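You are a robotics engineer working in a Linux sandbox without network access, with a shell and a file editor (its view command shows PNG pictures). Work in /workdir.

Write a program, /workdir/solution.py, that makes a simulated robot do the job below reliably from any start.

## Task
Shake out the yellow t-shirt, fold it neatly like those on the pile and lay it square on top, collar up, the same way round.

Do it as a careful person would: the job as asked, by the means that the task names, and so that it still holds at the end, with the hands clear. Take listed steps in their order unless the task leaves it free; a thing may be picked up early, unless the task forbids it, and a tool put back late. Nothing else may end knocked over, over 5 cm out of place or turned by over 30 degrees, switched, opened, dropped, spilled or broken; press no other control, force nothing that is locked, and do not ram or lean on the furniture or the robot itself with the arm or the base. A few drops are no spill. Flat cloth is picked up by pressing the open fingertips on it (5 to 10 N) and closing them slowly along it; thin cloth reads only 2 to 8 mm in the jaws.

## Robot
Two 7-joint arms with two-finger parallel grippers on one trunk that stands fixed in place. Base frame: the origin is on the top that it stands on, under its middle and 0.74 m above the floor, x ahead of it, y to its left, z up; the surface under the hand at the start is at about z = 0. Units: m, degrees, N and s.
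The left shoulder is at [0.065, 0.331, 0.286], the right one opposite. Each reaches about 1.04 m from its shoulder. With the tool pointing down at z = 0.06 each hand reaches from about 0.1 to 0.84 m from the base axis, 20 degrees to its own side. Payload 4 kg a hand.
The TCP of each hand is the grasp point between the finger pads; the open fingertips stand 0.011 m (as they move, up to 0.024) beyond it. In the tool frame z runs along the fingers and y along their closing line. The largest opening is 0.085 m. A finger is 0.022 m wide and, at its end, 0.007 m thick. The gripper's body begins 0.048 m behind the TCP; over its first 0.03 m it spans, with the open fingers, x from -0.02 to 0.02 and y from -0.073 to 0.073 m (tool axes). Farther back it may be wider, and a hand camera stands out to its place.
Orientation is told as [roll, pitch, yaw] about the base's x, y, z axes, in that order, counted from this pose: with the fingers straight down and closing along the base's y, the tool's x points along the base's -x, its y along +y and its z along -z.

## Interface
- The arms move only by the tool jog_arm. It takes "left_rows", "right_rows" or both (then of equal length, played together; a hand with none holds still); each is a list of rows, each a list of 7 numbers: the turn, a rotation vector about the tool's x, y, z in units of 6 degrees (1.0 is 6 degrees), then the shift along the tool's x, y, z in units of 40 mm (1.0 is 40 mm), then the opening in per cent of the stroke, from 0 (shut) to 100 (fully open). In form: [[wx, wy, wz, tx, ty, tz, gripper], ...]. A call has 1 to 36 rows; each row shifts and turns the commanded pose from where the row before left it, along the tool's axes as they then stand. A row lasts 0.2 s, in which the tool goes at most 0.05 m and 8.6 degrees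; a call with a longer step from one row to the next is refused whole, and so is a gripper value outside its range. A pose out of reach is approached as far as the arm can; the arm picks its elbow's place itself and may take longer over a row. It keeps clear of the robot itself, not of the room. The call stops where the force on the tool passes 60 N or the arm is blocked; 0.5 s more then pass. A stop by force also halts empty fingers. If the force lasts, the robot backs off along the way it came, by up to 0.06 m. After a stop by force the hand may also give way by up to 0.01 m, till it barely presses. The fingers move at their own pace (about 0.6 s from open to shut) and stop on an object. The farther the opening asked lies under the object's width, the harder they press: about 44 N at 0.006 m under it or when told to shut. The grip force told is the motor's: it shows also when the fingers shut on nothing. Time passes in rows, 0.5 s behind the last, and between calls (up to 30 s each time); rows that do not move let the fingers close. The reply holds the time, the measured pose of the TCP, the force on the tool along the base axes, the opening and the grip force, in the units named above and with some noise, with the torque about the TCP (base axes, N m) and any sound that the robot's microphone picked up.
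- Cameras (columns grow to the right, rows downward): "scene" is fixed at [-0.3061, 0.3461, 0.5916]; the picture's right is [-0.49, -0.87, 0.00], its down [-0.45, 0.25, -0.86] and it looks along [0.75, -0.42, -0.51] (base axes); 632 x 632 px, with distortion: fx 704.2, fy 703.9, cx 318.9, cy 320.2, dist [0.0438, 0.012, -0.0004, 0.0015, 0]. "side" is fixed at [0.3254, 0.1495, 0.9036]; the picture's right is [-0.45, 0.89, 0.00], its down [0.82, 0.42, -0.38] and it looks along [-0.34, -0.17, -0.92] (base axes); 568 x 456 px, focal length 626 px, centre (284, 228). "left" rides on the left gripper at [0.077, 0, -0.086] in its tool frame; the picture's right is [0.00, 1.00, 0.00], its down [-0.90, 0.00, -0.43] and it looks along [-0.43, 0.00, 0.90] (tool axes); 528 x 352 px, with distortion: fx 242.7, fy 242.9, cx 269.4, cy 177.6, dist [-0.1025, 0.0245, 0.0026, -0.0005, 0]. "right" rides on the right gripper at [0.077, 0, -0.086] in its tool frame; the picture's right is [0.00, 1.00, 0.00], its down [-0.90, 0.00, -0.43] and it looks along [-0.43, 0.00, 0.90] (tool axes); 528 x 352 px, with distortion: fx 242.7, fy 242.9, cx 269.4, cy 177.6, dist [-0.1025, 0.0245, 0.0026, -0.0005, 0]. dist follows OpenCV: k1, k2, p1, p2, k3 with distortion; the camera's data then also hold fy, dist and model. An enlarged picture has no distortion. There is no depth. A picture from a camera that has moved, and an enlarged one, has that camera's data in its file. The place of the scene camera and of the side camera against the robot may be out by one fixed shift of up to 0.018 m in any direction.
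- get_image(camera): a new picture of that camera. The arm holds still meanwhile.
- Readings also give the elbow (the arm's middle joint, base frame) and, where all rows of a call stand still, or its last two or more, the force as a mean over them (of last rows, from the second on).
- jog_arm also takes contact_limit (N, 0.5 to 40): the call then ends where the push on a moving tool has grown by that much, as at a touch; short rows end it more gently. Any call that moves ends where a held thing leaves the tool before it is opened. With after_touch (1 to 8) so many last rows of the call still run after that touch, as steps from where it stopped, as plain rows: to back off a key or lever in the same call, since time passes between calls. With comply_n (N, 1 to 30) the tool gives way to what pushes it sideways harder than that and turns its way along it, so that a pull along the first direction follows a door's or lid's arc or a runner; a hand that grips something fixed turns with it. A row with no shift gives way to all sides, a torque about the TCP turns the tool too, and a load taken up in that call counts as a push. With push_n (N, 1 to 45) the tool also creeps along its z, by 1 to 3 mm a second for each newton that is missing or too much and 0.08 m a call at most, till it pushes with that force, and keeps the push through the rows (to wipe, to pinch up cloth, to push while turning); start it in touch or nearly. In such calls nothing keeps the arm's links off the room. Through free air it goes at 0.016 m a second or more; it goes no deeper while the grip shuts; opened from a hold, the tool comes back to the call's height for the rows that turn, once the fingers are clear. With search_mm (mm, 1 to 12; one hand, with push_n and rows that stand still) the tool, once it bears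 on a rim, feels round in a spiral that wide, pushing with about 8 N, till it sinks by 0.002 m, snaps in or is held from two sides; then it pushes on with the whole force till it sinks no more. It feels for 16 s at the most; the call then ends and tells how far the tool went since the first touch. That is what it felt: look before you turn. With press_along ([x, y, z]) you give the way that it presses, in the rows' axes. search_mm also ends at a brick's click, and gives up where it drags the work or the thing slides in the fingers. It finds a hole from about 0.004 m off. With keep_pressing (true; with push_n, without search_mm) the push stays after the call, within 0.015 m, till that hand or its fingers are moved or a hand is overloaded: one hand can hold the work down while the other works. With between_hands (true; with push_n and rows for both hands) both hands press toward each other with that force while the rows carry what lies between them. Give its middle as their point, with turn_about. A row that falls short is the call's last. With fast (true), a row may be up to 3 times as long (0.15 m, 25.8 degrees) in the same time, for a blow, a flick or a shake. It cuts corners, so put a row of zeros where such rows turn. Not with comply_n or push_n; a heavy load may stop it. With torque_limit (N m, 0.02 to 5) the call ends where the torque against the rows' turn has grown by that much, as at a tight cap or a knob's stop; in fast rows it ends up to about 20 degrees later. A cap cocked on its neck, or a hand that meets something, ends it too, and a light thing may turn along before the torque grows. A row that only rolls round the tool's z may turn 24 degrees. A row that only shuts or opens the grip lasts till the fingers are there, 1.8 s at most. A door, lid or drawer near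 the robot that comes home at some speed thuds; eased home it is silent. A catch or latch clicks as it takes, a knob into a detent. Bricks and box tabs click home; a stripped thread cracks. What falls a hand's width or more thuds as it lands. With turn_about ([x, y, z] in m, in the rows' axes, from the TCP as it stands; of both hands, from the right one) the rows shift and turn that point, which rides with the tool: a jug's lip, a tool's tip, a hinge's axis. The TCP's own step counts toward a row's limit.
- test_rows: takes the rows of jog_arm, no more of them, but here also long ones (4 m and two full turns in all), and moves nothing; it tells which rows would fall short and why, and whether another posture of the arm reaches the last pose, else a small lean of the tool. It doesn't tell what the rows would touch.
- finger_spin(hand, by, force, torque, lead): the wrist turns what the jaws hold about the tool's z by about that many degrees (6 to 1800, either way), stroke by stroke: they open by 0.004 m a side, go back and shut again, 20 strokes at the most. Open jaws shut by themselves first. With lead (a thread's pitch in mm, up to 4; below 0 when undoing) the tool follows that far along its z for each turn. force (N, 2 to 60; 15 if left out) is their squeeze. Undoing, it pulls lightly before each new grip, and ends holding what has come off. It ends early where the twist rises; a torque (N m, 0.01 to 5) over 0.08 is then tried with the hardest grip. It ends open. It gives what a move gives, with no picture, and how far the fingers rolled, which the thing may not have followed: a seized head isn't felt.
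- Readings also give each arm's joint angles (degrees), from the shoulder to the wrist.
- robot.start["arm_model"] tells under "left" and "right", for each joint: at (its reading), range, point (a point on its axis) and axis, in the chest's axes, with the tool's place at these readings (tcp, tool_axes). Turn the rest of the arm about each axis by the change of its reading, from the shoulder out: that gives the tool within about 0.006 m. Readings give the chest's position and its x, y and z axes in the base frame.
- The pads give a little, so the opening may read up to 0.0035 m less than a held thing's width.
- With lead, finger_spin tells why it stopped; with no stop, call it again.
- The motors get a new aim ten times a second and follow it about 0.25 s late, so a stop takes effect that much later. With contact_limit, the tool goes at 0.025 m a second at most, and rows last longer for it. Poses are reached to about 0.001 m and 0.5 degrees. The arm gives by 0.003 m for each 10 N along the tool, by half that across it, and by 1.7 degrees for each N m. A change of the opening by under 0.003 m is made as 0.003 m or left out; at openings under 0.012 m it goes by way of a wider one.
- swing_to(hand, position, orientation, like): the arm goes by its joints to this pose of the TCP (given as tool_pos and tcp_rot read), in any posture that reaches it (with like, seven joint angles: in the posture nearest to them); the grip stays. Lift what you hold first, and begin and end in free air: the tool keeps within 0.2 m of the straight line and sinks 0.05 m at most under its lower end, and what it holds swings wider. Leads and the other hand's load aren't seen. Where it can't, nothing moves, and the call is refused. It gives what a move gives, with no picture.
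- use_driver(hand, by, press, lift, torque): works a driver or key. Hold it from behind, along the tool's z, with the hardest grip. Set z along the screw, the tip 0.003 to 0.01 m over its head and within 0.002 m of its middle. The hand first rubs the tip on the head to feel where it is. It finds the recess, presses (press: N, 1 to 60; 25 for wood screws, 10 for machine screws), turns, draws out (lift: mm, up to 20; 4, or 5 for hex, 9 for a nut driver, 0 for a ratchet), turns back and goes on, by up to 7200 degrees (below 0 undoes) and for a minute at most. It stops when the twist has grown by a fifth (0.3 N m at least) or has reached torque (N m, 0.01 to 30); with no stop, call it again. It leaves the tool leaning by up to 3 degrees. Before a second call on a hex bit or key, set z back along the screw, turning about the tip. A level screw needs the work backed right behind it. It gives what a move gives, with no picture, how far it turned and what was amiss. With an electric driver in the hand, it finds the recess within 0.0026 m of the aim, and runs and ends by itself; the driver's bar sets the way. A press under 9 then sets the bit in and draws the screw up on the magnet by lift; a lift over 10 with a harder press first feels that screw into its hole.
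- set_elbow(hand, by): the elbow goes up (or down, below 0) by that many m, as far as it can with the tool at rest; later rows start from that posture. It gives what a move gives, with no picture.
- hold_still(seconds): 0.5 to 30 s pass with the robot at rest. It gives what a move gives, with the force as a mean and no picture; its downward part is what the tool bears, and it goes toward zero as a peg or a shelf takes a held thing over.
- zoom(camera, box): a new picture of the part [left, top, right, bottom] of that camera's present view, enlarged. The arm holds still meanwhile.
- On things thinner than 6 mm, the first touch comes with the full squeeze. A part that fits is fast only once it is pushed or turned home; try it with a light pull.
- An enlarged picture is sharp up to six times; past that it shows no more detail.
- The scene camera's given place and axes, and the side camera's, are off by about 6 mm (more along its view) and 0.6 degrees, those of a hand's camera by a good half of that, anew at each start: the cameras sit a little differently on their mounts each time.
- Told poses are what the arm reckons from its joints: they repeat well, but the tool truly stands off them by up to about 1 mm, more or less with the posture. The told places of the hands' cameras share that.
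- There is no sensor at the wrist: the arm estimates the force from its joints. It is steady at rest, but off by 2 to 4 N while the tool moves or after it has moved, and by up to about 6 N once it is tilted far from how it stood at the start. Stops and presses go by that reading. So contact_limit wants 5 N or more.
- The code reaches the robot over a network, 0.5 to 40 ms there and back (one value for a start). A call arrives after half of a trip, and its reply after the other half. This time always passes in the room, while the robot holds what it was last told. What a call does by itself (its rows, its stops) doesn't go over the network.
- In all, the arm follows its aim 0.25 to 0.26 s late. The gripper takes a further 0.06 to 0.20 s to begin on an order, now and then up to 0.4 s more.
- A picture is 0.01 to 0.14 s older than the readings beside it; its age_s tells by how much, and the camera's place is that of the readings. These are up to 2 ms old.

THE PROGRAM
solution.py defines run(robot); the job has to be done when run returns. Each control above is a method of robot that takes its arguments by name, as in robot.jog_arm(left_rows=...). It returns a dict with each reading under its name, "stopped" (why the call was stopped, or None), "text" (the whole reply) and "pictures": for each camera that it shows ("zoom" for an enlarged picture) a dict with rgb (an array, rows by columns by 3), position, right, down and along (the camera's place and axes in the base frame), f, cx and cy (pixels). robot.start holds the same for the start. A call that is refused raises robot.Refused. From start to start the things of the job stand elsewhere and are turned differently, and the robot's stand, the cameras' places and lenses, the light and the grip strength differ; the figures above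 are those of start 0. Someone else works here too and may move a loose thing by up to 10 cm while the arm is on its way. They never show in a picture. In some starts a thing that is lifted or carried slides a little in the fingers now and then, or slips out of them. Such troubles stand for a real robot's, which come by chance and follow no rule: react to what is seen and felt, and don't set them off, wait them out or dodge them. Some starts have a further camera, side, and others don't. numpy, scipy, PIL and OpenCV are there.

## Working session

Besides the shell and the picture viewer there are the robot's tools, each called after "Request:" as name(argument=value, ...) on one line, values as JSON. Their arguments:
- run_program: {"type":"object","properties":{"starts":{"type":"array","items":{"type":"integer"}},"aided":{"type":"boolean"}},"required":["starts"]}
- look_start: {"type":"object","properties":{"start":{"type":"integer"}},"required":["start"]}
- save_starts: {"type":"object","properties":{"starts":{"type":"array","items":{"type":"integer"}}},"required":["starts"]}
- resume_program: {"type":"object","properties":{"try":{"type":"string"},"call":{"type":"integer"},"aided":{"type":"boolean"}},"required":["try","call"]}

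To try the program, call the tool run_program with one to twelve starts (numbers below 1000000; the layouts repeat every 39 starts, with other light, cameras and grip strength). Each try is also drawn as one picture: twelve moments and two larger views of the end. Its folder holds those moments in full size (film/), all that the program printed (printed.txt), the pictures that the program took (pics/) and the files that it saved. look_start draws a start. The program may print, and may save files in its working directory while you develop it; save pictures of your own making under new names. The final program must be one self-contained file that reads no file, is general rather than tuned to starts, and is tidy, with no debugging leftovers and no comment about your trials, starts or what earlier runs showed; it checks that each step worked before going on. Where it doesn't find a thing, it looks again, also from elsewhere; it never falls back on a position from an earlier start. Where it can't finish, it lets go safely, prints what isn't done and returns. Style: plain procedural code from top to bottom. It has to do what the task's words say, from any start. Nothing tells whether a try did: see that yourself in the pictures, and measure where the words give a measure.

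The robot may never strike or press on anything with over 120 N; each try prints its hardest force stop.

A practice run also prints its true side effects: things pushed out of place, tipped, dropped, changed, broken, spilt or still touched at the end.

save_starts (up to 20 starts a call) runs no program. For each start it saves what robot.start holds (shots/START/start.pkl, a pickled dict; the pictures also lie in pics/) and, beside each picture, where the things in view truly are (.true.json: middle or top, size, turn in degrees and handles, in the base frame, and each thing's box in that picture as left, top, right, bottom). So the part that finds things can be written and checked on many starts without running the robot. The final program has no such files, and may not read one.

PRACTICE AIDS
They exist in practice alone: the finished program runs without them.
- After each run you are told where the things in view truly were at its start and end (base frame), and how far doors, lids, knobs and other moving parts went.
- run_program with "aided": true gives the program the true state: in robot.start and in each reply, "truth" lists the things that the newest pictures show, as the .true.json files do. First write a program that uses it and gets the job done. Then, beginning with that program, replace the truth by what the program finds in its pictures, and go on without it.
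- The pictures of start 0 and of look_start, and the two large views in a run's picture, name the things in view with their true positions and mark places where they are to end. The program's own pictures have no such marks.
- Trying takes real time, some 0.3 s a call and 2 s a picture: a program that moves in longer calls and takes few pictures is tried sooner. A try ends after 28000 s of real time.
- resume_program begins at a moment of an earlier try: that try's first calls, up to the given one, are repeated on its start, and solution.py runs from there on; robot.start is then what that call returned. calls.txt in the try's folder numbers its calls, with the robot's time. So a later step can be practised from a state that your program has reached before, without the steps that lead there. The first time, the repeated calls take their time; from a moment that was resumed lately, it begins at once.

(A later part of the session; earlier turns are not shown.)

```bash
cd /workdir && cat src/50_shirt.py src/60_handle.py
```

```text
# ---------------------------------------------------------------- seeing the shirt

LENGTH, HALF_WIDTH, ARMPIT, SLEEVE_END = 0.475, 0.17, 0.27, np.array([0.365, 0.265])  # a flat shirt, from its hem's middle
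HALF_BODY = np.vstack([np.linspace([0, 0.02], [0, 0.14], 5), np.linspace([0.03, HALF_WIDTH], [0.39, HALF_WIDTH], 13),
                       np.linspace([0.43, 0.15], [0.466, 0.07], 5), [[0.465, 0.015]]])
BODY = np.vstack([HALF_BODY, HALF_BODY * [1, -1]])  # points round it, without the sleeves
FLAT = [[0, -1], [1, 1]]  # the least and the most that it may reach ahead and to the left
FRINGE = 0.004  # an outline runs this far outside the cloth


def shirt_patch(pictures, places, height, gaps):
    colours, worth = top_view(pictures, places, height)
    mask = morph(is_yellow(colours), cv2.MORPH_DILATE, 5) & is_yellow(colours, 0.225) & (read_map("edge", places) > -0.01)
    mask = morph(mask, cv2.MORPH_CLOSE, gaps)
    outline = outline_of(morph(mask, cv2.MORPH_OPEN, 3))
    return colours, worth, outline, filled(outline, mask.shape)


def look_at_shirt(expected, height=0.004):
    """A top view of the whole shirt; it is looked for at the expected places first."""
    pictures = []
    for _ in range(5):
        pictures = cover(expected, pictures)
        _, worth, _, patch = shirt_patch(pictures, ROOM, height, 3)
        if patch.sum() * ROOM_CELL ** 2 < 0.004:
            expected = ROOM[(state["free"] > 0.03) & (worth < 0.6)]
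        elif np.mean(worth[morph(patch, cv2.MORPH_DILATE, 5) & (state["free"] > 0.04)] < 0.3) > 0.003:
            expected = ROOM[morph(patch, cv2.MORPH_DILATE, 11) & (state["free"] > 0.03)]
        else:
            break
    if patch.sum() * ROOM_CELL ** 2 < 0.004:
        raise Trouble("the yellow shirt was not found")
    places = grid([*ROOM[patch].mean(0), 0], 0.45, CELL)
    colours, _, outline, mask = shirt_patch(pictures, places, height, 7)
    state["expected"] = ROOM[morph(patch, cv2.MORPH_DILATE, 7)]
    return {"pictures": pictures, "places": places, "colours": colours, "mask": mask, "height": height,
            "outline": places[outline[:, 1], outline[:, 0]], "depth": depth_inside(mask, CELL), "area": mask.sum() * CELL ** 2}


def depth_at(view, places):
    """How far inside the shirt's outline these places lie."""
    cells = (places - view["places"][0, 0]) / CELL
    return map_coordinates(view["depth"], [cells[..., 1], cells[..., 0]], order=1, mode="nearest")


def has_moved(view, hand):
    """Whether a new picture from this hand disagrees with the top view."""
    places = view["places"][::2, ::2]
    colours, worth = top_view([snap(hand)], places, view["height"])
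    depth, yellow = depth_at(view, places), is_yellow(colours)
    red, _, blue = tints(colours)
    wrong = (worth > 0.5) & (yellow & (depth < -0.035) | (blue > red) & (depth > 0.02)) & (read_map("edge", places) > 0)
    return morph(wrong, cv2.MORPH_OPEN, 3).sum() * (2 * CELL) ** 2 > 0.0015


def cloth_share(view, place):
    """How much of the table round a place the shirt covers: a quarter at a square corner, a half at an edge."""
    return view["mask"][length(view["places"] - place) < 0.05].mean()


def chest_print(view):
    """The middle of the print on the chest, or None if it is not in sight."""
    red, green, blue = tints(view["colours"])
    printed = (view["depth"] > 0.008) & (green > red) & (green > blue + 0.08)
    return view["places"][printed].mean(0) if printed.sum() * CELL ** 2 > 0.0004 else None


def far_ends(view):
    """The two points of the outline that lie farthest apart."""
    points = view["outline"][::2]
    return points[list(np.unravel_index(length(points[:, None] - points).argmax(), (len(points),) * 2))]


def tip_grip(view, tip):
    """Where to pinch a tip of the shirt, deeper after each miss, and the bearing of the jaws across it."""
    near = view["places"][view["mask"] & (length(view["places"] - tip) < 0.045)]
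    inward = direction(near.mean(0) - tip)
    return tip + (0.022 + 0.012 * (state["misses"] % 4)) * inward, bearing(inward) + 90


def edges(view):
    """Pairs of neighbouring corners, each with the frame between them that looks into the shirt."""
    outline = view["outline"]
    for ends in sorted({tuple((outline @ unit(turn + np.array([-45, 45])).T).argmax(0)) for turn in range(0, 360, 10)}):
        corners = outline[list(ends)]
        frame = np.r_[corners.mean(0), bearing(corners[1] - corners[0]) + 90]
        if local(frame, outline)[:, 0].min() > -0.09:
            yield corners, frame


def stitch_mark(view, frame, width):
    """How clearly a line of stitches runs just inside an edge."""
    places = placed(frame, lattice(np.arange(-20, 60) / 1000, np.linspace(-0.42, 0.42, 160) * width)).reshape(80, 160, 2)
    light = np.log(top_view(view["pictures"], places, view["height"])[0].sum(-1) + 9.0)
    light = cv2.GaussianBlur(light, (0, 0), sigmaX=6, sigmaY=1.2)
    ridge = np.minimum(light[:-12], light[12:]) - light[6:-6]
    return np.median((ridge * (np.abs(depth_at(view, places[6:-6]) - 0.019) < 0.009)).max(0))


def find_hem(view, held):
    """Corners and frame of the straight, stitched edge that is as long as a hem, or None; held is where it was laid."""
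    best, hem = 0.015, None
    for corners, frame in edges(view):
        width, bow = length(corners[1] - corners[0]), np.abs(depth_at(view, np.linspace(*corners, 20))).max()
        mark = min(stitch_mark(view, frame, width), 0.08) + 0.02 * (held is not None and length(frame[:2] - held) < 0.07)
        mark -= abs(width - 2 * HALF_WIDTH + 0.005) + over(bow - 0.01)
        mark -= 0.3 * over(max(cloth_share(view, corner) for corner in corners) - 0.33)
        if mark > best:
            best, hem = mark, (corners, frame)
    return hem


def fresh_edge(view):
    """The ends of the longest edge but the one by which the shirt was last held."""
    def worth(edge):
        corners, frame = edge
        turn = wrapped(frame[2] - state["laid"][2])
        stale = abs(turn) < 25 and abs(local(state["laid"], frame[:2])[0]) < 0.1
        return length(corners[1] - corners[0]) - 0.3 * stale - 0.3 * sum(cloth_share(view, corner) for corner in corners)

    return max(edges(view), key=worth, default=[far_ends(view)])[0]


def sleeve_ends(view, hem):
    """The points of the outline that lie farthest out to both sides, away from the hem."""
    return view["outline"][(view["outline"] @ unit(hem[2] + np.array([60, -60])).T).argmax(0)]


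def sleeve_reach(view, frame):
    """How far the left and the right sleeve reach out from the shirt's middle."""
    outline = local(frame, view["outline"])
    return (outline[outline[:, 0] > ARMPIT - 0.05, 1:] * [1, -1]).max(0) - FRINGE


def sides_of(view, frame):
    """Where the near and right, and the far and left side of a folded shirt run in a frame."""
    outline = local(frame, view["outline"])
    share = (outline - (outline.min(0) + outline.max(0)) / 2) / np.ptp(outline, axis=0)
    facing = np.c_[-share, share].argmax(1)
    return np.reshape([np.median(outline[facing == side, side % 2]) for side in range(4)], (2, 2))


def fit_shape(view, frame, limits):
    """The frame near this one in which the body, folded back to the limits, best fits the outline; and the worst misfit."""
    shape = np.clip(BODY, *limits)
    sleeve = (shape[:, 0] > ARMPIT) & (np.abs(shape[:, 1]) == HALF_WIDTH)
    for step in (0.02, 0.006, 0.002, 0.0007):
        frames = frame + lattice(*[np.arange(-5, 6)] * 3) * [step, step, 200 * step]
        depth = depth_at(view, placed(frames, shape)) - FRINGE
        misfit = np.where(sleeve, over(-depth), np.abs(depth))
        best = np.sum(misfit ** 2, -1).argmin()
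        frame = frames[best]
    return frame, misfit[best].max()


# ---------------------------------------------------------------- taking and leaving cloth

BITE, SWEEP, DRAG = 0.03, 0.035, 0.08  # grip inside an edge; stroke on letting go; how far laid cloth is drawn taut
EDGE_SLOPE = 4.0  # at an edge the fingers point into the cloth, so that the outer one scrapes along the table
ONE_LAYER, TWO_LAYERS = 0.0008, 0.0019  # the least that the jaws read on them


def holds(hand, least=ONE_LAYER):
    return state["opening"][hand] == 0 and state["reply"][hand + "_grip_width"] > least


def check_hold(hands):
    if not all(holds(hand) for hand in hands):
        raise Trouble("the cloth is not in the fingers")


def within_reach(paths):
    fine = {hand: resampled(path, np.linspace(0, len(path) - 1, 3 * len(path) - 2)) for hand, path in paths.items()}
    if pose_costs(fine).max() > 0.2:
        raise Trouble("the arms have no room for the next step")
    return paths


def pinch(paths, opening, least=ONE_LAYER, outward=(0.0, 0.0), view=None):
    """Pinch the cloth where the paths begin. With outward, the inner finger stays and the outer one sweeps in."""
    def stage(above, gap):
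        half, stages = gap / 200 * STROKE, {}
        for hand, (pose, *_) in paths.items():
            dip = np.abs(unit(pose[5] + np.array([90, 0])) @ np.radians(lean_of(hand, pose))) @ [0.7 * half, 0.008]
            stages[hand] = changed(pose, np.multiply(outward, half), pose[2] + above + dip, gap)
        return stages

    go_to({hand: np.vstack([stage(0.12, opening)[hand], path]) for hand, path in paths.items()})
    if view is not None and has_moved(view, next(iter(paths))):
        raise Trouble("the shirt has been moved")
    closing = [stage(-0.001 + 0.0002 * (n % 2), gap) for n, gap in enumerate(np.linspace(opening, 0, 6)[1:])]
    move(stage(0.008, opening), stage(-0.001, opening), stage(-0.0012, opening), *closing, stage(-0.0005, 0))
    if not all(holds(hand, least) for hand in paths):
        state["misses"] += 1
        move(*[stage(0.002, gap) for gap in np.linspace(0, opening, 4)[1:]], stage(0.003, opening), stage(0.12, opening))
        raise Trouble("the fingers did not get hold of the cloth")
    state["misses"] = 0


def release(hands, onward, opening=50.0):
    """Open while going on a little, so that the inner finger strokes the held edge flat, and rise."""
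    now = {hand: where(hand) for hand in hands}
    move(*[{hand: changed(now[hand], share * np.array(onward), opening=gap) for hand in hands}
           for share, gap in ((0.05, opening / 2), (0.25, opening), (0.5, opening), (0.75, opening), (1, opening))],
         {hand: changed(now[hand], onward, now[hand][2] + 0.1, opening) for hand in hands})


def shake(hands, stroke):
    now = {hand: where(hand) for hand in hands}
    move(*[{hand: now[hand] + np.r_[np.multiply(stroke, way), 0, 0, 0, 0] for hand in hands} for way in (1, -1, 1, -1, 0, 0, 0)],
         pace=0.14, fast=True)
    check_hold(hands)


def open_up(hand):
    now = where(hand)
    move(*[{hand: changed(now, height=now[2] + 0.002 * n, opening=60)} for n in range(1, 5)],
         {hand: changed(now, height=max(now[2] + 0.01, 0.18), opening=60)})


def let_go():
    """Put down whatever is still held, in a line or else where it hangs, and take the hands up."""
    for attempt in range(4):
        aloft = [hand for hand in HANDS if holds(hand) and where(hand)[2] > 0.16][:1]
        try:
            for hand in HANDS:
                if hand not in aloft or attempt == 3:
                    open_up(hand)
            if aloft and attempt < 2:
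                lay_in_line(aloft[0])
            elif aloft and attempt == 2:
                move({aloft[0]: changed(where(aloft[0]), height=0.15)})
                open_up(aloft[0])
            return
        except Trouble as trouble:
            print("while letting go:", trouble)


# ---------------------------------------------------------------- spreading the shirt out

RAKE_OPENING, RAKE_HEIGHT, RAKE_TURN = 40.0, 0.004, 0.0


def free_frames(footprint, most, least=200):
    """Frames in which a footprint has the most room on the table, and what each costs."""
    spots = ROOM[::2, ::2].reshape(-1, 2)
    spots = spots[(clutter(spots[:, None]) == 0) & (length(spots - [0.2, 0]) < 0.6)]
    frames = joined(spots[:, None].repeat(36, 1), np.arange(-180.0, 180.0, 10.0)).reshape(-1, 3)
    cost = clutter(placed(frames, footprint))
    good = np.flatnonzero(cost <= np.sort(cost)[:least][-1] + 0.02)
    good = state["dice"].permutation(good)[:most]
    return frames[good], cost[good]


def grip_cost(frames, points, turn=0.0):
    """Cost of pinching the cloth at one or two points of each frame, with the jaws turned this far from its bearing."""
    return job_cost([poses(placed(frames, [point]), 0.0, frames[:, 2:] + turn) for point in points])


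def lay_in_line(hand):
    """Hang the shirt from one hand, shake it and lay it down in a line, so that its lowest tip lies clear."""
    frames, cost = free_frames(lattice(np.arange(-0.04, 0.56, 0.07), [-0.08, 0, 0.08]), 900)
    ahead, heights = np.array([[0.55, 0.62], [0.64, 0.6], [0.58, 0.5], [0.45, 0.375], [0.32, 0.25], [0.16, 0.135], [0, 0.025], [-SWEEP, 0.025]]).T
    paths = poses(placed(frames, np.c_[ahead, 0 * ahead]), heights, frames[:, 2:])
    number, paths = easiest([{hand: paths}], 2 * cost + 5 * grip_cost(frames, [[0, 0], [0.55, 0]], 90))
    frame, path = frames[number], within_reach(paths)[hand]
    move({hand: changed(where(hand), height=max(where(hand)[2], 0.25))})
    go_to({hand: path}, 0.35)
    shake([hand], (0, 0, 0.05))
    state["holds"].append("tip")
    state["laid"], state["expected"] = frame, placed(frame, lattice(np.arange(-0.05, 0.56, 0.04), np.linspace(-0.1, 0.1, 5)))
    move({hand: path[1:-1]})
    release([hand], -SWEEP * unit(frame[2]))


def take_tip(view):
    """Pinch the end of the shirt that hung lowest when it was last held; tell with which hand."""
    outline = view["outline"]
    away = local(state["laid"], outline)[:, 0] if state["holds"] else length(outline - outline.mean(0))
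    numbers = np.arange(away.argmax() % 12, len(away), 12)
    grips = [tip_grip(view, tip) for tip in outline[numbers]]
    paths = np.array([[poses(place, ground(place), jaws + turn)] for place, jaws in grips for turn in (0, -30, 30)])
    paths = within_reach(easiest(share_out([paths]), 4 * (np.array([0, 0.01, 0.01]) - away[numbers, None]).ravel())[1])
    pinch(paths, 50)
    return next(iter(paths))


def across_of(vector):
    """Bearing from the right hand to the left one, counted so that the arms don't cross between two of them."""
    return (bearing(vector) + 90) % 360 - 90


def laying(frames, left, right, side, gap, hang, slope=0.0):
    """Paths that lift two grips, pass the place for shaking and lay the shirt down in each of the frames.

    The left hand ends on this side of the frames, the hands this far apart; the shirt hangs down this far.
    """
    middle, before, apart = (left[0] + right[0]) / 2, across_of(left[0] - right[0]), length(left[0] - right[0])
    ahead = np.array([hang / 2, hang + DRAG, hang + DRAG - 0.04, hang - 0.08, hang / 2, hang / 4, 0, -SWEEP])
    heights = np.array([0, 0.14, 0.34, hang + 0.1, hang + 0.04, hang - 0.04, hang - 0.08, hang / 2, hang / 4, 0.012, 0.012])
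    lay, share = placed(frames, np.c_[ahead + BITE, 0 * ahead]), np.r_[0, 0, 0.5, np.ones(8)]
    middles = np.concatenate([middle + share[:3, None] * (lay[:, :1] - middle), lay], 1)
    turn = share * (across_of(unit(frames[:, 2:] + 90 * side)) - before)
    halves = unit(before + turn) * np.r_[apart, [min(apart, gap) - 0.025] * 2, [gap] * 8][:, None] / 2
    return {hand: poses(middles + SIDE[hand] * halves, heights + np.r_[[ground(place)] * 2, np.zeros(9)], jaws + turn, 0.0, slope * (1 - share))
            for hand, (place, jaws) in zip(HANDS, (left, right))}


def spaced(paths, gap):
    """The paths of both hands, this far apart."""
    across = (paths["left"] - paths["right"])[:, :2]
    return {hand: changed(path, SIDE[hand] * (gap * direction(across) - across) / 2) for hand, path in paths.items()}


def stretch():
    """Draw the hands apart until the cloth is taut; tell how far apart they may then be."""
    across = direction((where("left") - where("right"))[:2])
    move({hand: changed(where(hand), SIDE[hand] * 0.09 * across) for hand in HANDS}, contact_limit=5)
    check_hold(HANDS)
    return length((where("left") - where("right"))[:2]) - 0.012


def shake_and_lay(paths, frame, hang):
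    """Lift what the hands hold, stretch it, shake it out and lay it down in the frame."""
    slack, planned = length(paths["left"][2:4, :2] - paths["right"][2:4, :2])
    state["laid"], state["expected"] = frame, placed(frame, lattice(np.arange(-0.02, hang + 0.07, 0.04), np.linspace(-0.27, 0.27, 13)))
    move({hand: path[1:4] for hand, path in spaced(paths, slack).items()})
    paths = eased(spaced({hand: path[3:] for hand, path in paths.items()}, min(stretch(), planned + 0.05)))
    move({hand: path[0] for hand, path in paths.items()})
    shake(HANDS, np.r_[0.04 * unit(frame[2]), 0.02])
    move({hand: path[1:-1] for hand, path in paths.items()})
    check_hold(HANDS)
    release(HANDS, -SWEEP * unit(frame[2]))


def lay_by_tips(view, tips, hang=0.38):
    """Shake the shirt out by two points of its outline and lay it down where the next grips can be reached."""
    grips = [tip_grip(view, tip) for tip in tips]
    gap = min(length(grips[0][0] - grips[1][0]) + 0.05, 0.52)
    footprint = np.vstack([lattice([0, 0.1], np.linspace(-gap / 2, gap / 2, 7)), lattice([0.2, 0.3, hang], [-0.15, 0, 0.15])])
    frames, cost = free_frames(footprint, 600)
    cost = 0.3 * cost + 2 * grip_cost(frames, [[0.35, 0.16], [0.35, -0.16]])
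    cost += sum(0.5 * grip_cost(frames, [[0, side * gap / 2], [0.3, -side * 0.1]], 90) for side in (1, -1))
    frames, cost = frames[np.argsort(cost)[:250]], 3 * np.sort(cost)[:250]
    ways = [laying(frames, *order, side, gap, hang) for order in (grips, grips[::-1]) for side in (1, -1)]
    number, paths = easiest(ways, cost)
    pinch(within_reach(paths), 50)
    state["holds"].append("tips")
    shake_and_lay(paths, frames[number], hang)


def lay_by_hem(view, corners, hem):
    """Shake the shirt out by the corners of its hem and lay it the other side up, where it can be folded."""
    deeper = 0.006 * (state["misses"] % 3)
    grips = [(placed(np.r_[corner, hem[2]], [[BITE + deeper, -side * (0.02 + deeper)]])[0], hem[2])
             for corner, side in zip(corners, (1, -1))]
    frames, cost = state["flat places"]
    ways = [laying(frames, *grips[::order], -order, 0.3, LENGTH - BITE, EDGE_SLOPE) for order in (1, -1)]
    number, paths = easiest(ways, cost)
    pinch(within_reach(paths), 50, TWO_LAYERS, -unit(hem[2]), view)
    state["holds"].append("hem")
    shake_and_lay(paths, frames[number], LENGTH - BITE)


def stroke_sleeve(frame, side, reach):
    """Stroke outward over a sleeve that reaches only this far, as its end lies folded back."""
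    start, ends = 2 * reach - SLEEVE_END[1] - 0.03, np.array([0.28, 0.26, 0.24, 0.22])
    places = [placed(frame, np.repeat([[0.375, side * start], [0.35, side * end]], 2, 0)) for end in ends]
    paths = poses(np.array(places), np.array([0.1, RAKE_HEIGHT, RAKE_HEIGHT, 0.1]), frame[2] + RAKE_TURN, RAKE_OPENING)
    paths = within_reach(easiest(share_out([paths]), -5 * ends)[1])
    go_to(paths, 0.1)
    move({hand: path[1:] for hand, path in paths.items()}, pace=0.03)


def lies_flat(view, hem):
    """The shirt's frame if its body lies flat, else None."""
    frame, misfit = fit_shape(view, hem, FLAT)
    return frame if misfit < min(0.011 + 0.001 * state["holds"].count("hem"), 0.02) else None


def lay_anew(view, hem, is_flat, failures):
    """Take the shirt by the best hold that its outline offers, shake it and lay it down."""
    done = state["holds"]
    bunched = done[-1:] == ["tip"] and done[-3:] != ["tip"] * 3 and length(np.subtract(*far_ends(view))) < 0.46
    doubled = done[-1:] != ["tip"] and view["area"] < 0.075
    stuck = hem is None and done[-3:] == ["tips"] * 3 or not is_flat and "tip" not in done[-8:]
    if len(done) < 2 or failures > 2 or bunched or doubled or stuck:
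        lay_in_line(take_tip(view))
    elif hem is None:
        lay_by_tips(view, far_ends(view) if done[-1] == "tip" else fresh_edge(view))
    elif failures == 2:
        lay_by_tips(view, hem[0], LENGTH - BITE)
    elif is_flat or done[-2:] != ["hem"] * 2:
        lay_by_hem(view, *hem)
    else:
        lay_by_tips(view, sleeve_ends(view, hem[1]))


def spread_out():
    """Hang and lay the shirt until it has been shaken and lies flat on its front; give its view and frame."""
    done, failures, strokes = state["holds"], 0, 0
    while state["reply"]["t"] < TIME_LIMIT and failures < 8:
        try:
            view, hem = look_at_shirt(state["expected"]), None
            if done and done[-1] != "tip" and view["area"] > 0.115:
                hem = find_hem(view, state["laid"][:2] if done[-1] == "hem" else None)
            frame = None if hem is None else lies_flat(view, hem[1])
            reach = None if frame is None else sleeve_reach(view, frame)
            wanted = 0.24 if done.count("hem") < 3 else HALF_WIDTH + 0.015
            if frame is not None and reach.min() < 0.24 and strokes < 2:
                strokes += 1
                for side, out in zip((1, -1), reach):
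                    if out < 0.24:
                        stroke_sleeve(frame, side, out)
            elif frame is not None and reach.min() >= wanted and chest_print(view) is None:
                return view, frame
            else:
                lay_anew(view, hem, frame is not None, failures)
                failures, strokes = 0, 0
        except Trouble as trouble:
            print("trying again:", trouble)
            failures += 1
            let_go()
    raise Trouble("the shirt could not be spread out")
```

```bash
cd /workdir && cat src/70_fold.py dev/b4.py dev/wrap.py
```

```text
# ---------------------------------------------------------------- folding

SHOULDERS, HEM_GOAL, TAKE_UP = 0.459, 0.45, 0.006  # from the hem: the shoulders, and where it comes to lie; cloth lost in a fold
PARCEL_BITE, PARCEL_GRIPS, PARCEL_SLOPE, ALL_LAYERS = 0.045, 0.08, 12.0, 0.005  # taking the folded shirt by its open end
PARCEL_DRAG, PARCEL_DROP, PARCEL_SWEEP, PARCEL_SPREAD = 0.015, 0.022, 0.03, 0.004  # laying it on the pile


def leaning_apart(paths):
    """Tilt two hands that work close together so that their wrists stand farther apart than their fingers."""
    apart = paths[0][..., :2] - paths[1][..., :2]
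    for path, sign in zip(paths, (-1, 1)):
        path[..., 3:5] += sign * 7 * direction(apart) * (length(apart) < 0.22)[..., None]
    return paths


def folding(frames, starts, ends, layers, shares=np.linspace(0, 1, 9)):
    """For each grip a path over an arc from its start to its end, both given in the frames."""
    paths = []
    for start, end in zip(starts, ends):
        places = placed(frames, start + (1 - np.cos(np.pi * shares))[:, None] / 2 * (end - start))
        heights = 0.4 * length(end - start) * np.sin(np.pi * shares) + layers * shares
        paths.append(poses(places, heights, frames[:, 2:] + bearing(end - start), 0.0, EDGE_SLOPE * (1 - shares)))
    return leaning_apart(paths)


def side_fold(points, side, bite=BITE):
    """Starts and ends of the grips inside two points of the outline that turn one side in."""
    starts = np.array(points) - [0, side * bite]
    return starts, starts * [1, -1] + [0, side * (state["pile"]["size"][1] + 2 * TAKE_UP)]


def hem_fold(hem, right, left, bite=BITE):
    """Starts and ends of the grips that bring the hem up to the shoulders."""
    starts = np.array([[hem + bite, left - 0.025], [hem + bite, right + 0.025]])
    return starts, starts * [-1, 1] + [hem + HEM_GOAL, 0]


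def carrying(frames, hang, parcel):
    """Ways to lift a parcel of this length by grips beside the frames and to lay it on the pile the other way up."""
    pile, arc = state["pile"], np.radians([90, 70, 50, 30, 0])
    top = pile["height"] + RIM
    ahead = np.r_[-PARCEL_DRAG, hang * np.cos(arc) - PARCEL_DRAG * np.sin(arc), hang + PARCEL_SWEEP] - parcel / 2
    heights = np.r_[0, 0.08, hang, [top + hang + 0.04] * 4, top + np.maximum(hang * np.sin(arc), PARCEL_DROP), top + PARCEL_DROP]
    lift, lay = placed(frames, [[0, 0], [-0.02, 0], [-hang / 2, 0]]), placed(pile["frame"], np.c_[ahead, 0 * ahead])
    share, aloft = np.r_[0, 0, 0, 0.25, 0.5, 0.75, np.ones(7)], np.r_[0, 0.5, np.ones(11)]
    between = lift[:, -1:] + share[3:6, None] * (lay[0] - lift[:, -1:])
    middles, ways = np.concatenate([lift, between, np.broadcast_to(lay, (len(frames), 7, 2))], 1), []
    for more in (0, 360, -360):
        jaws = frames[:, 2:] + share * (wrapped(pile["frame"][2] - frames[:, 2:] - 180) + more)
        halves = (PARCEL_GRIPS + PARCEL_SPREAD * aloft[:, None]) * unit(jaws + 90)
        ways.append(leaning_apart([poses(middles + side * halves, heights, jaws, 0.0, PARCEL_SLOPE * (aloft - 1)) for side in (1, -1)]))
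    return ways


def flat_cost(frames, footprint, carried):
    """Cost of laying the shirt down by its hem in each of the frames, of folding it there and of taking it off."""
    half = state["pile"]["size"][1] / 2
    folds = [side_fold([[0.022, side * HALF_WIDTH], SLEEVE_END * [1, side]], side) for side in (1, -1)] + [hem_fold(0.0, -half, half)]
    jobs = [folding(frames, *fold, 0.014, np.array([0.0, 1.0])) for fold in folds]
    jobs.append([poses(placed(frames, [[BITE, side], [LENGTH + DRAG, side]]), np.array([0, LENGTH + 0.07]), frames[:, 2:]) for side in (0.15, -0.15)])
    grips = joined(placed(frames, [[SHOULDERS - PARCEL_BITE, 0]])[:, 0], frames[:, 2])
    carries = carrying(grips, SHOULDERS / 2 - PARCEL_BITE, SHOULDERS / 2)
    costs = [8 * cramped(placed(frames, footprint)).max(-1), *map(job_cost, jobs + [[path[:, :1] for path in carries[0]]])]
    cost = np.max(costs, 0) + 0.1 * np.sum(costs, 0) + 0.5 * cramped(placed(frames, [[SLEEVE_END[0], 0.3], [SLEEVE_END[0], -0.3]])).max(-1)
    return cost + 0.5 * np.min([job_cost(paths) for paths in carries], 0) if carried else cost


def flat_places():
    """Frames in which the flat shirt has room and both hands can fold it and carry it off, and what each costs."""
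    footprint = np.vstack([lattice(np.linspace(-0.01, LENGTH - 0.03, 10), np.linspace(-HALF_WIDTH, HALF_WIDTH, 8)),
                           lattice([0.28], [-0.2, 0.2]), lattice(SLEEVE_END[:1], [-0.23, 0.23]), lattice([LENGTH], [-0.05, 0.05])])
    frames = free_frames(footprint, 1200, 2500)[0]
    for nudge in (0.015, 0.007):
        frames = frames[np.argsort(flat_cost(frames, footprint, False))[:50]]
        frames = np.vstack([frames] + [frames + state["dice"].normal(0, nudge, frames.shape) * [1, 1, 300] for _ in range(5)])
    frames = frames[np.argsort(flat_cost(frames, footprint, False))[:80]]
    return frames, 10 * flat_cost(frames, footprint, True)


def fold_over(view, frame, starts, ends, layers):
    paths = within_reach(easiest(share_out(folding(frame[None], starts, ends, layers)))[1])
    onward = direction(np.subtract(*placed(frame, [ends[0], starts[0]])))
    pinch(paths, 52, TWO_LAYERS, -onward, view)
    move({hand: path[1:] for hand, path in paths.items()}, pace=0.035)
    check_hold(HANDS)
    release(HANDS, SWEEP * onward)


def fold_side(view, frame, side):
    outline = local(frame, view["outline"])
    hem, sleeve = (max(outline[np.abs(outline[:, 0] - at) < within], key=lambda point: side * point[1])
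                   for at, within in ((0.03, 0.015), (SLEEVE_END[0], 0.08)))
    fold_over(view, frame, *side_fold([[0.022, hem[1]], sleeve], side, BITE + 0.006 * (state["misses"] % 3)), 0.014)


def fold_hem(view, frame):
    outline = local(frame, view["outline"])
    lower = outline[outline[:, 0] < 0.06]
    hem = np.median(lower[np.abs(lower[:, 1]) < 0.09, 0])
    fold_over(view, frame, *hem_fold(hem, lower[:, 1].min(), lower[:, 1].max(), BITE + 0.006 * (state["misses"] % 3)), 0.022)


def stack(view, frame):
    """Carry the parcel onto the pile."""
    find_pile([])
    (near, right), (far, left) = sides_of(view, frame)
    outline = local(frame, view["outline"]) - [0, (left + right) / 2]
    edge = min(outline[np.abs(outline[:, 1] - side * PARCEL_GRIPS) < 0.008, 0].max() for side in (1, -1))
    grips = np.r_[placed(frame, [[edge - PARCEL_BITE, (left + right) / 2]])[0], frame[2]]
    paths = within_reach(easiest(sum(map(share_out, carrying(grips[None], edge - PARCEL_BITE - near, far - near)), []))[1])
    pinch(paths, 78, ALL_LAYERS, unit(frame[2]), view)
    move({hand: path[1:7] for hand, path in paths.items()}, pace=0.035)
    check_hold(HANDS)
    state["expected"] = ROOM[length(ROOM - state["pile"]["frame"][:2]) < 0.17]
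    move({hand: path[7:-1] for hand, path in paths.items()}, pace=0.025)
    release(HANDS, PARCEL_SWEEP * unit(state["pile"]["frame"][2]))


def fold_and_stack(view, frame):
    """Fold both sides and then the lower half onto the shirt's back, checking each fold, and stack the parcel."""
    half = state["pile"]["size"][1] / 2
    shapes = [FLAT, [[0, -1], [1, half]], [[0, -half], [1, half]], [[HEM_GOAL / 2, -half], [1, half]]]
    made = 0
    for _ in range(10):
        try:
            if made == 3:
                return stack(view, frame)
            if made == 2:
                fold_hem(view, frame)
            else:
                fold_side(view, frame, 1 - 2 * made)
        except Trouble as trouble:
            print("trying again:", trouble)
            let_go()
        view = look_at_shirt(state["expected"], 0.008 + 0.002 * made)
        fits = [fit_shape(view, frame, shape) for shape in shapes[made:made + 2]]
        best = np.argmin([misfit for _, misfit in fits])
        (frame, misfit), made = fits[best], made + best
        if misfit > 0.026:
            break
    raise Trouble("the shirt could not be folded and stacked")


def check_stack():
    """Make sure that the shirt lies square on the pile, with its chest up and its collar at the right end."""
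    pile = state["pile"]
    view = look_at_shirt(state["expected"], pile["height"] + 0.015)
    sides, outline, mark = sides_of(view, pile["frame"]), local(pile["frame"], view["outline"]), chest_print(view)
    if max(np.abs(sides - [[-0.5], [0.5]] * pile["size"]).max(), np.abs(sides[1] - sides[0] - pile["size"]).max()) > 0.022:
        raise Trouble("the shirt does not lie square on the pile")
    if np.max([sides[0] - outline.min(0), outline.max(0) - sides[1]]) > 0.018:
        raise Trouble("a part of the shirt sticks out")
    if mark is None or length(local(pile["frame"], mark) - [-0.06, 0]) > 0.04:
        raise Trouble("the collar does not show in the middle on top")


# ---------------------------------------------------------------- the job

def get_bearings():
    """Learn where the table, the pile and the shirt are, and where there is room for folding."""
    pictures = survey()
    map_table(pictures)
    find_pile(pictures)
    feel_pile()
    find_pile([])
    state["expected"] = ROOM[morph(shirt_patch(pictures, ROOM, 0.03, 3)[3], cv2.MORPH_DILATE, 7)]
    state["flat places"] = flat_places()


def run(robot):
    state.update(robot=robot, reply=robot.start, model=robot.start["arm_model"], opening=dict.fromkeys(HANDS, 100.0),
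                 dice=np.random.default_rng(0), misses=0)
    for _ in range(6):
        state["holds"] = []
        try:
            if "flat places" not in state:
                get_bearings()
            fold_and_stack(*spread_out())
            check_stack()
            print("The yellow shirt lies folded on the pile.")
            return
        except Trouble as trouble:
            print("not done:", trouble)
            let_go()
        if state["reply"]["t"] > TIME_LIMIT:
            break
    print("The job is not done: the yellow shirt does not lie neatly folded on the pile.")
VARS = eval(open("/workdir/dev/variants.txt").read())
N = int(open("/workdir/dev/counter.txt").read()); open("/workdir/dev/counter.txt", "w").write(str(N + 1))
V = dict(bite=0.035, slope=10.0, opening=70, drop=0.02, sweep=0.0, grips=0.08, spread=0.003, drag=0.02, short=0.0, tilt=0.0, pat=False, over=0.05, pkl="013_start4/view09.pkl"); V.update(VARS[N])
def shots(*cams):
    for c in cams: state["robot"].get_image(camera=c)
    log("SHOTS", cams)
def carrying(frames, hang, parcel):
    pile, arc = state["pile"], np.radians([70, 50, 30, 0])
    top = pile["height"] + RIM; free = hang + 0.035; radius = free - V["over"]
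    ahead = np.r_[0.12 + 0.05, 0.12 + 0.04, 0.12 - radius * np.cos(arc), parcel / 2 - hang + V["short"], parcel / 2 - hang + V["short"] - V["sweep"]]
    heights = np.r_[0, 0.08, hang, [top + free + 0.025] * 4, top + radius, top + np.maximum(radius * np.sin(arc), V["drop"] + 0.01), [top + V["drop"]] * 2]
    lift, lay = placed(frames, [[0, 0], [0.02, 0], [hang * 0.7, 0]]), placed(pile["frame"], np.c_[ahead, 0 * ahead])
    share, aloft = np.r_[0, 0, 0, 0.25, 0.5, 0.75, np.ones(8)], np.r_[0, 0.5, np.ones(12)]
    between = lift[:, -1:] + share[3:6, None] * (lay[0] - lift[:, -1:])
    middles, ways = np.concatenate([lift, between, np.broadcast_to(lay, (len(frames), 8, 2))], 1), []
    for more in (0, 360, -360):
        jaws = frames[:, 2:] + share * (wrapped(pile["frame"][2] - frames[:, 2:] - 180) + more)
        halves = (V["grips"] + V["spread"] * aloft[:, None]) * unit(jaws + 90)
        ways.append(leaning_apart([poses(middles + side * halves, heights, jaws, 0.0, V["slope"] * (1 - aloft) - V["tilt"] * np.r_[np.zeros(10), 0.3, 0.7, 1, 1]) for side in (1, -1)]))
    return ways
def stack(view, frame):
    (near, right), (far, left) = sides_of(view, frame)
    grips = np.r_[placed(frame, [[near + V["bite"], (left + right) / 2]])[0], frame[2]]
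    paths = within_reach(easiest(sum(map(share_out, carrying(grips[None], far - near - V["bite"], far - near)), []))[1])
    pinch(paths, V["opening"], 0.003, -unit(frame[2]))
    move({hand: path[1:7] for hand, path in paths.items()}, pace=0.035)
    shots("left"); t = tee(); mid = (where("left") + where("right"))[:2] / 2; F = np.r_[mid, state["pile"]["frame"][2]]
    print("hanging own", np.c_[local(F, np.array(t["own_corners"])[:, :2]), np.array(t["own_corners"])[:, 2] - where("left")[2]].round(3).tolist(), "neck", local(F, np.array(t["neck"][:2])).round(3), round(t["neck"][2] - where("left")[2], 3), "top", round(t["top_z"] - where("left")[2], 3), [state["reply"][h + "_grip_width"] for h in HANDS])
    check_hold(HANDS)
    state["expected"] = ROOM[length(ROOM - state["pile"]["frame"][:2]) < 0.17]
    move({hand: path[7:-1] for hand, path in paths.items()}, pace=0.025)
    release(HANDS, -(V["sweep"] + 0.002) * unit(state["pile"]["frame"][2]))
def report():
    view = look_at_shirt(state["expected"], state["pile"]["height"] + 0.02); shots("scene")
    t, r = tee(), DEV["truth"]["folded red t-shirt"]; P = np.r_[r["centre"][:2], r["yaw"] + 90]
    print(N, V, "\ncorners", local(P, np.array(t["corners"])[:, :2]).round(3).tolist(), "own", local(P, np.array(t["own_corners"])[:, :2]).round(3).tolist(),
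          "neck", local(P, np.array(t["neck"][:2])).round(3), t["neck"][2], "top", t["top_z"], "open", t["lies_open"], "sides", sides_of(view, P).ravel().round(3))
def close_ups():
    P = state["pile"]["frame"]; R = state["robot"]
    if 0: travel({"left": polar_poses("left", 40., 0.35, 0.4, 0., 100.), "right": polar_poses("right", -110., 0.35, 0.4, 0., 100.)}, 0.25)
    if 0: pic = R.get_image(camera="scene")["pictures"]["scene"]; c, r, _ = project(pic, np.r_[P[:2], 0.07])
    if 0: R.zoom(camera="scene", box=[max(0, int(c - 120)), max(0, int(r - 100)), min(pic["rgb"].shape[1], int(c + 120)), min(pic["rgb"].shape[0], int(r + 100))])
    for hand, at, z in (("left", [0.17, 0.17], 0.14), ("right", [0.1, -0.19], 0.14)):
        p = placed(P, [at])[0]; yaw = bearing(P[:2] - p)
        best = None
        for more in (-360, 0, 360):
            pose = np.r_[p, z, 0, 0, yaw + 180 + more, 100.]
            if abs(twist_of(hand, pose)) <= 180: best = pose
        best[3:5] = 50 * unit(yaw)
        try:
            go_to({hand: best[None]}, 0.25); R.get_image(camera=hand)
        except Trouble as e: log("no close up", e)
def dev_run(robot):
    state.update(robot=robot, reply=robot.start, dice=np.random.default_rng(0))
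    view = restore("/workdir/runs/" + V["pkl"]); DEV["limit"] = 2000
    t = pickle.load(open("/workdir/runs/" + V["pkl"], "rb"))["truth"]["yellow t-shirt"]
    frame, size = box_round(view["outline"], bearing(np.subtract(t["neck"], t["centre"])))
    log("parcel", frame, size)
    stack(view, frame)
    report()
    close_ups()


# ================================================================ DEV ONLY
import os, pickle, time, traceback
np.set_printoptions(precision=3, suppress=True, linewidth=220)
START = int(os.getcwd().split("start")[-1])
LOG = open("log.txt", "w", buffering=1)
DEV = {"n": 0, "t0": time.time(), "calls": 0, "truth": {}, "zooms": [], "limit": 700}
def log(*a): print("%5.0f %4.0f #%d" % (state["reply"]["t"], time.time() - DEV["t0"], DEV["calls"]), *a, file=LOG)
_print = print
def print(*a, **k):
    if "file" in k: return _print(*a, **k)
    log("PRINT", *a); _print(*a)
def tee(): return DEV["truth"].get("yellow t-shirt")
class Spy:
    def __init__(s, r):
        s.r = r; s.start = r.start; s.Refused = r.Refused; s.seen(r.start)
    def seen(s, rep):
        for t in rep.get("truth") or []: DEV["truth"][t["name"]] = t
    def __getattr__(s, name):
        def call(**k):
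            if state["reply"]["t"] > DEV["limit"] or os.path.exists("/workdir/STOP"): raise SystemError("too long")
            try: rep = getattr(s.r, name)(**k)
            except s.Refused as e: log("REFUSED", name, e); raise
            DEV["calls"] += 1; s.seen(rep)
            if name == "set_elbow": log("set_elbow", k["hand"])
            if rep.get("stopped") and "contact_limit" not in k: log("STOPPED", name, rep["stopped"], [(rep.get(h + "_tool_pos"), rep.get(h + "_wrist_force")) for h in HANDS])
            elif "short" in rep.get("text", "") or "thud" in rep.get("text", ""): log("TEXT", name, " | ".join(l for l in rep["text"].split("\n") if not l.startswith(("left_", "right_", "chest", "t:", "truth")))[:500], hands_text(HANDS, rep))
            return rep
        return call
def hands_text(hs=HANDS, r=None):
    if r: return " ".join("%s%s q%s" % (h[0], r.get(h + "_tool_pos"), r.get(h + "_joint angles")) for h in hs)
    r = state["reply"]
    return " ".join("%s%s F%s w%.1f/%.0f e%.2f" % (h[0], where(h)[[0, 1, 2, 5]], r[h + "_wrist_force"], 1000 * r[h + "_grip_width"], r[h + "_grip_force"], length(arm_balls(h, where(h))[3] - r[h + "_elbow"])) for h in hs)
def after(name, f):
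    g = globals()[name]
    def w(*a, **k):
        out = g(*a, **k); f(out, *a, **k); return out
    globals()[name] = w
def before(name, f):
    g = globals()[name]
    def w(*a, **k):
        f(*a, **k); return g(*a, **k)
    globals()[name] = w
def slim(ps): return [dict(p, open=np.uint8(np.minimum(p["open"], 255))) for p in ps]
def save_view(view, *a):
    DEV["n"] += 1; t = tee()
    keep = {k: state.get(k) for k in ("pile", "laid", "holds", "misses", "expected", "flat places", "opening", "model", "dice")}
    pickle.dump(dict(pictures=slim(view["pictures"]), middle=view["places"].mean((0, 1)), height=view["height"], truth=dict(DEV["truth"]), tag=DEV.get("tag"), call=DEV["calls"],
                     room={k: np.float32(state[k]) for k in ("edge", "wall", "free", "unseen")}, pile=state["pile"], keep=keep), open("view%02d.pkl" % DEV["n"], "wb"))
    log("VIEW", DEV["n"], DEV.get("tag"), len(view["pictures"]), "area %.3f" % (view["mask"].sum() * CELL ** 2), t and (np.array(t["own_corners"])[:, :2].tolist(), t["neck"], t["lies_open"], t["top_z"]))
    DEV["tag"] = "again"
after("look_at_shirt", save_view)
def tagger(name):
    def f(out, *a, **k): DEV["tag"] = name; log("DONE", name)
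    after(name, f)
for _n in ("lay_in_line", "lay_by_tips", "lay_by_hem", "fold_side", "fold_hem", "stack", "stroke_sleeve"): tagger(_n)
after("pinch", lambda out, paths, *a, **k: log("pinched", hands_text(paths)))
after("stretch", lambda out: log("stretched %.3f" % out, hands_text()))
after("find_pile", lambda out, *a: log("pile", state["pile"], {k: v for k, v in (DEV["truth"].get("folded red t-shirt") or {}).items() if k in ("centre", "yaw")}))
after("feel_pile", lambda out: log("felt", state["pile"]["height"]))
after("collar_mark", lambda out, *a: log("mark %.3f" % out))
after("sleeve_reach", lambda out, *a: log("reach", out))
after("chest_print", lambda out, *a: log("print", out))
after("swing", lambda out, h, p: state["reply"]["t"] > 45 and log("swing", h))
after("fit_shape", lambda out, v, f, l: log("fit", np.round(l, 3).tolist(), out[0], "%.3f" % out[1]))
after("sides_of", lambda out, v, f: log("sides", out.ravel(), "size", out[1] - out[0]))
after("find_hem", lambda out, v, h: log("hem", out and (out[0].ravel(), "%.3f" % length(out[0][0] - out[0][1]))))
after("has_moved", lambda out, *a: out and log("HAS MOVED"))
before("within_reach", lambda paths: log("plan", pose_costs(paths).round(2)))
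before("check_hold", lambda hands, *a: all(holds(h, *a) for h in hands) or log("NOT HELD", hands_text(hands)))
before("release", lambda hands, *a, **k: log("release", hands_text(hands)))
before("let_go", lambda: log("let go", hands_text()))
_move = move
def move(*steps, **k):
    _move(*steps, **k)
    if len(steps) == 9: log("closed", hands_text(steps[0]))
def restore(path):
    d = pickle.load(open(path, "rb")); state.update(d["room"]); state.update(d["keep"]); state["unseen"] = state["unseen"] > 0
    for p in d["pictures"]: p["open"] = np.float32(p["open"])
    places = grid([*d["middle"], 0], 0.45, CELL); colours, _, outline, mask = shirt_patch(d["pictures"], places, d["height"], 7)
    return {"pictures": d["pictures"], "places": places, "colours": colours, "mask": mask, "height": d["height"], "outline": places[outline[:, 1], outline[:, 0]], "depth": depth_inside(mask, CELL), "area": mask.sum() * CELL ** 2}
_run = run
def run(robot):
    state["reply"] = robot.start
    try: (globals().get("dev_run") or _run)(Spy(robot))
    except BaseException as e:
        log("CRASH", traceback.format_exc()); _print("CRASH", repr(e))
    log("TRUTH", tee()); log("END")
```

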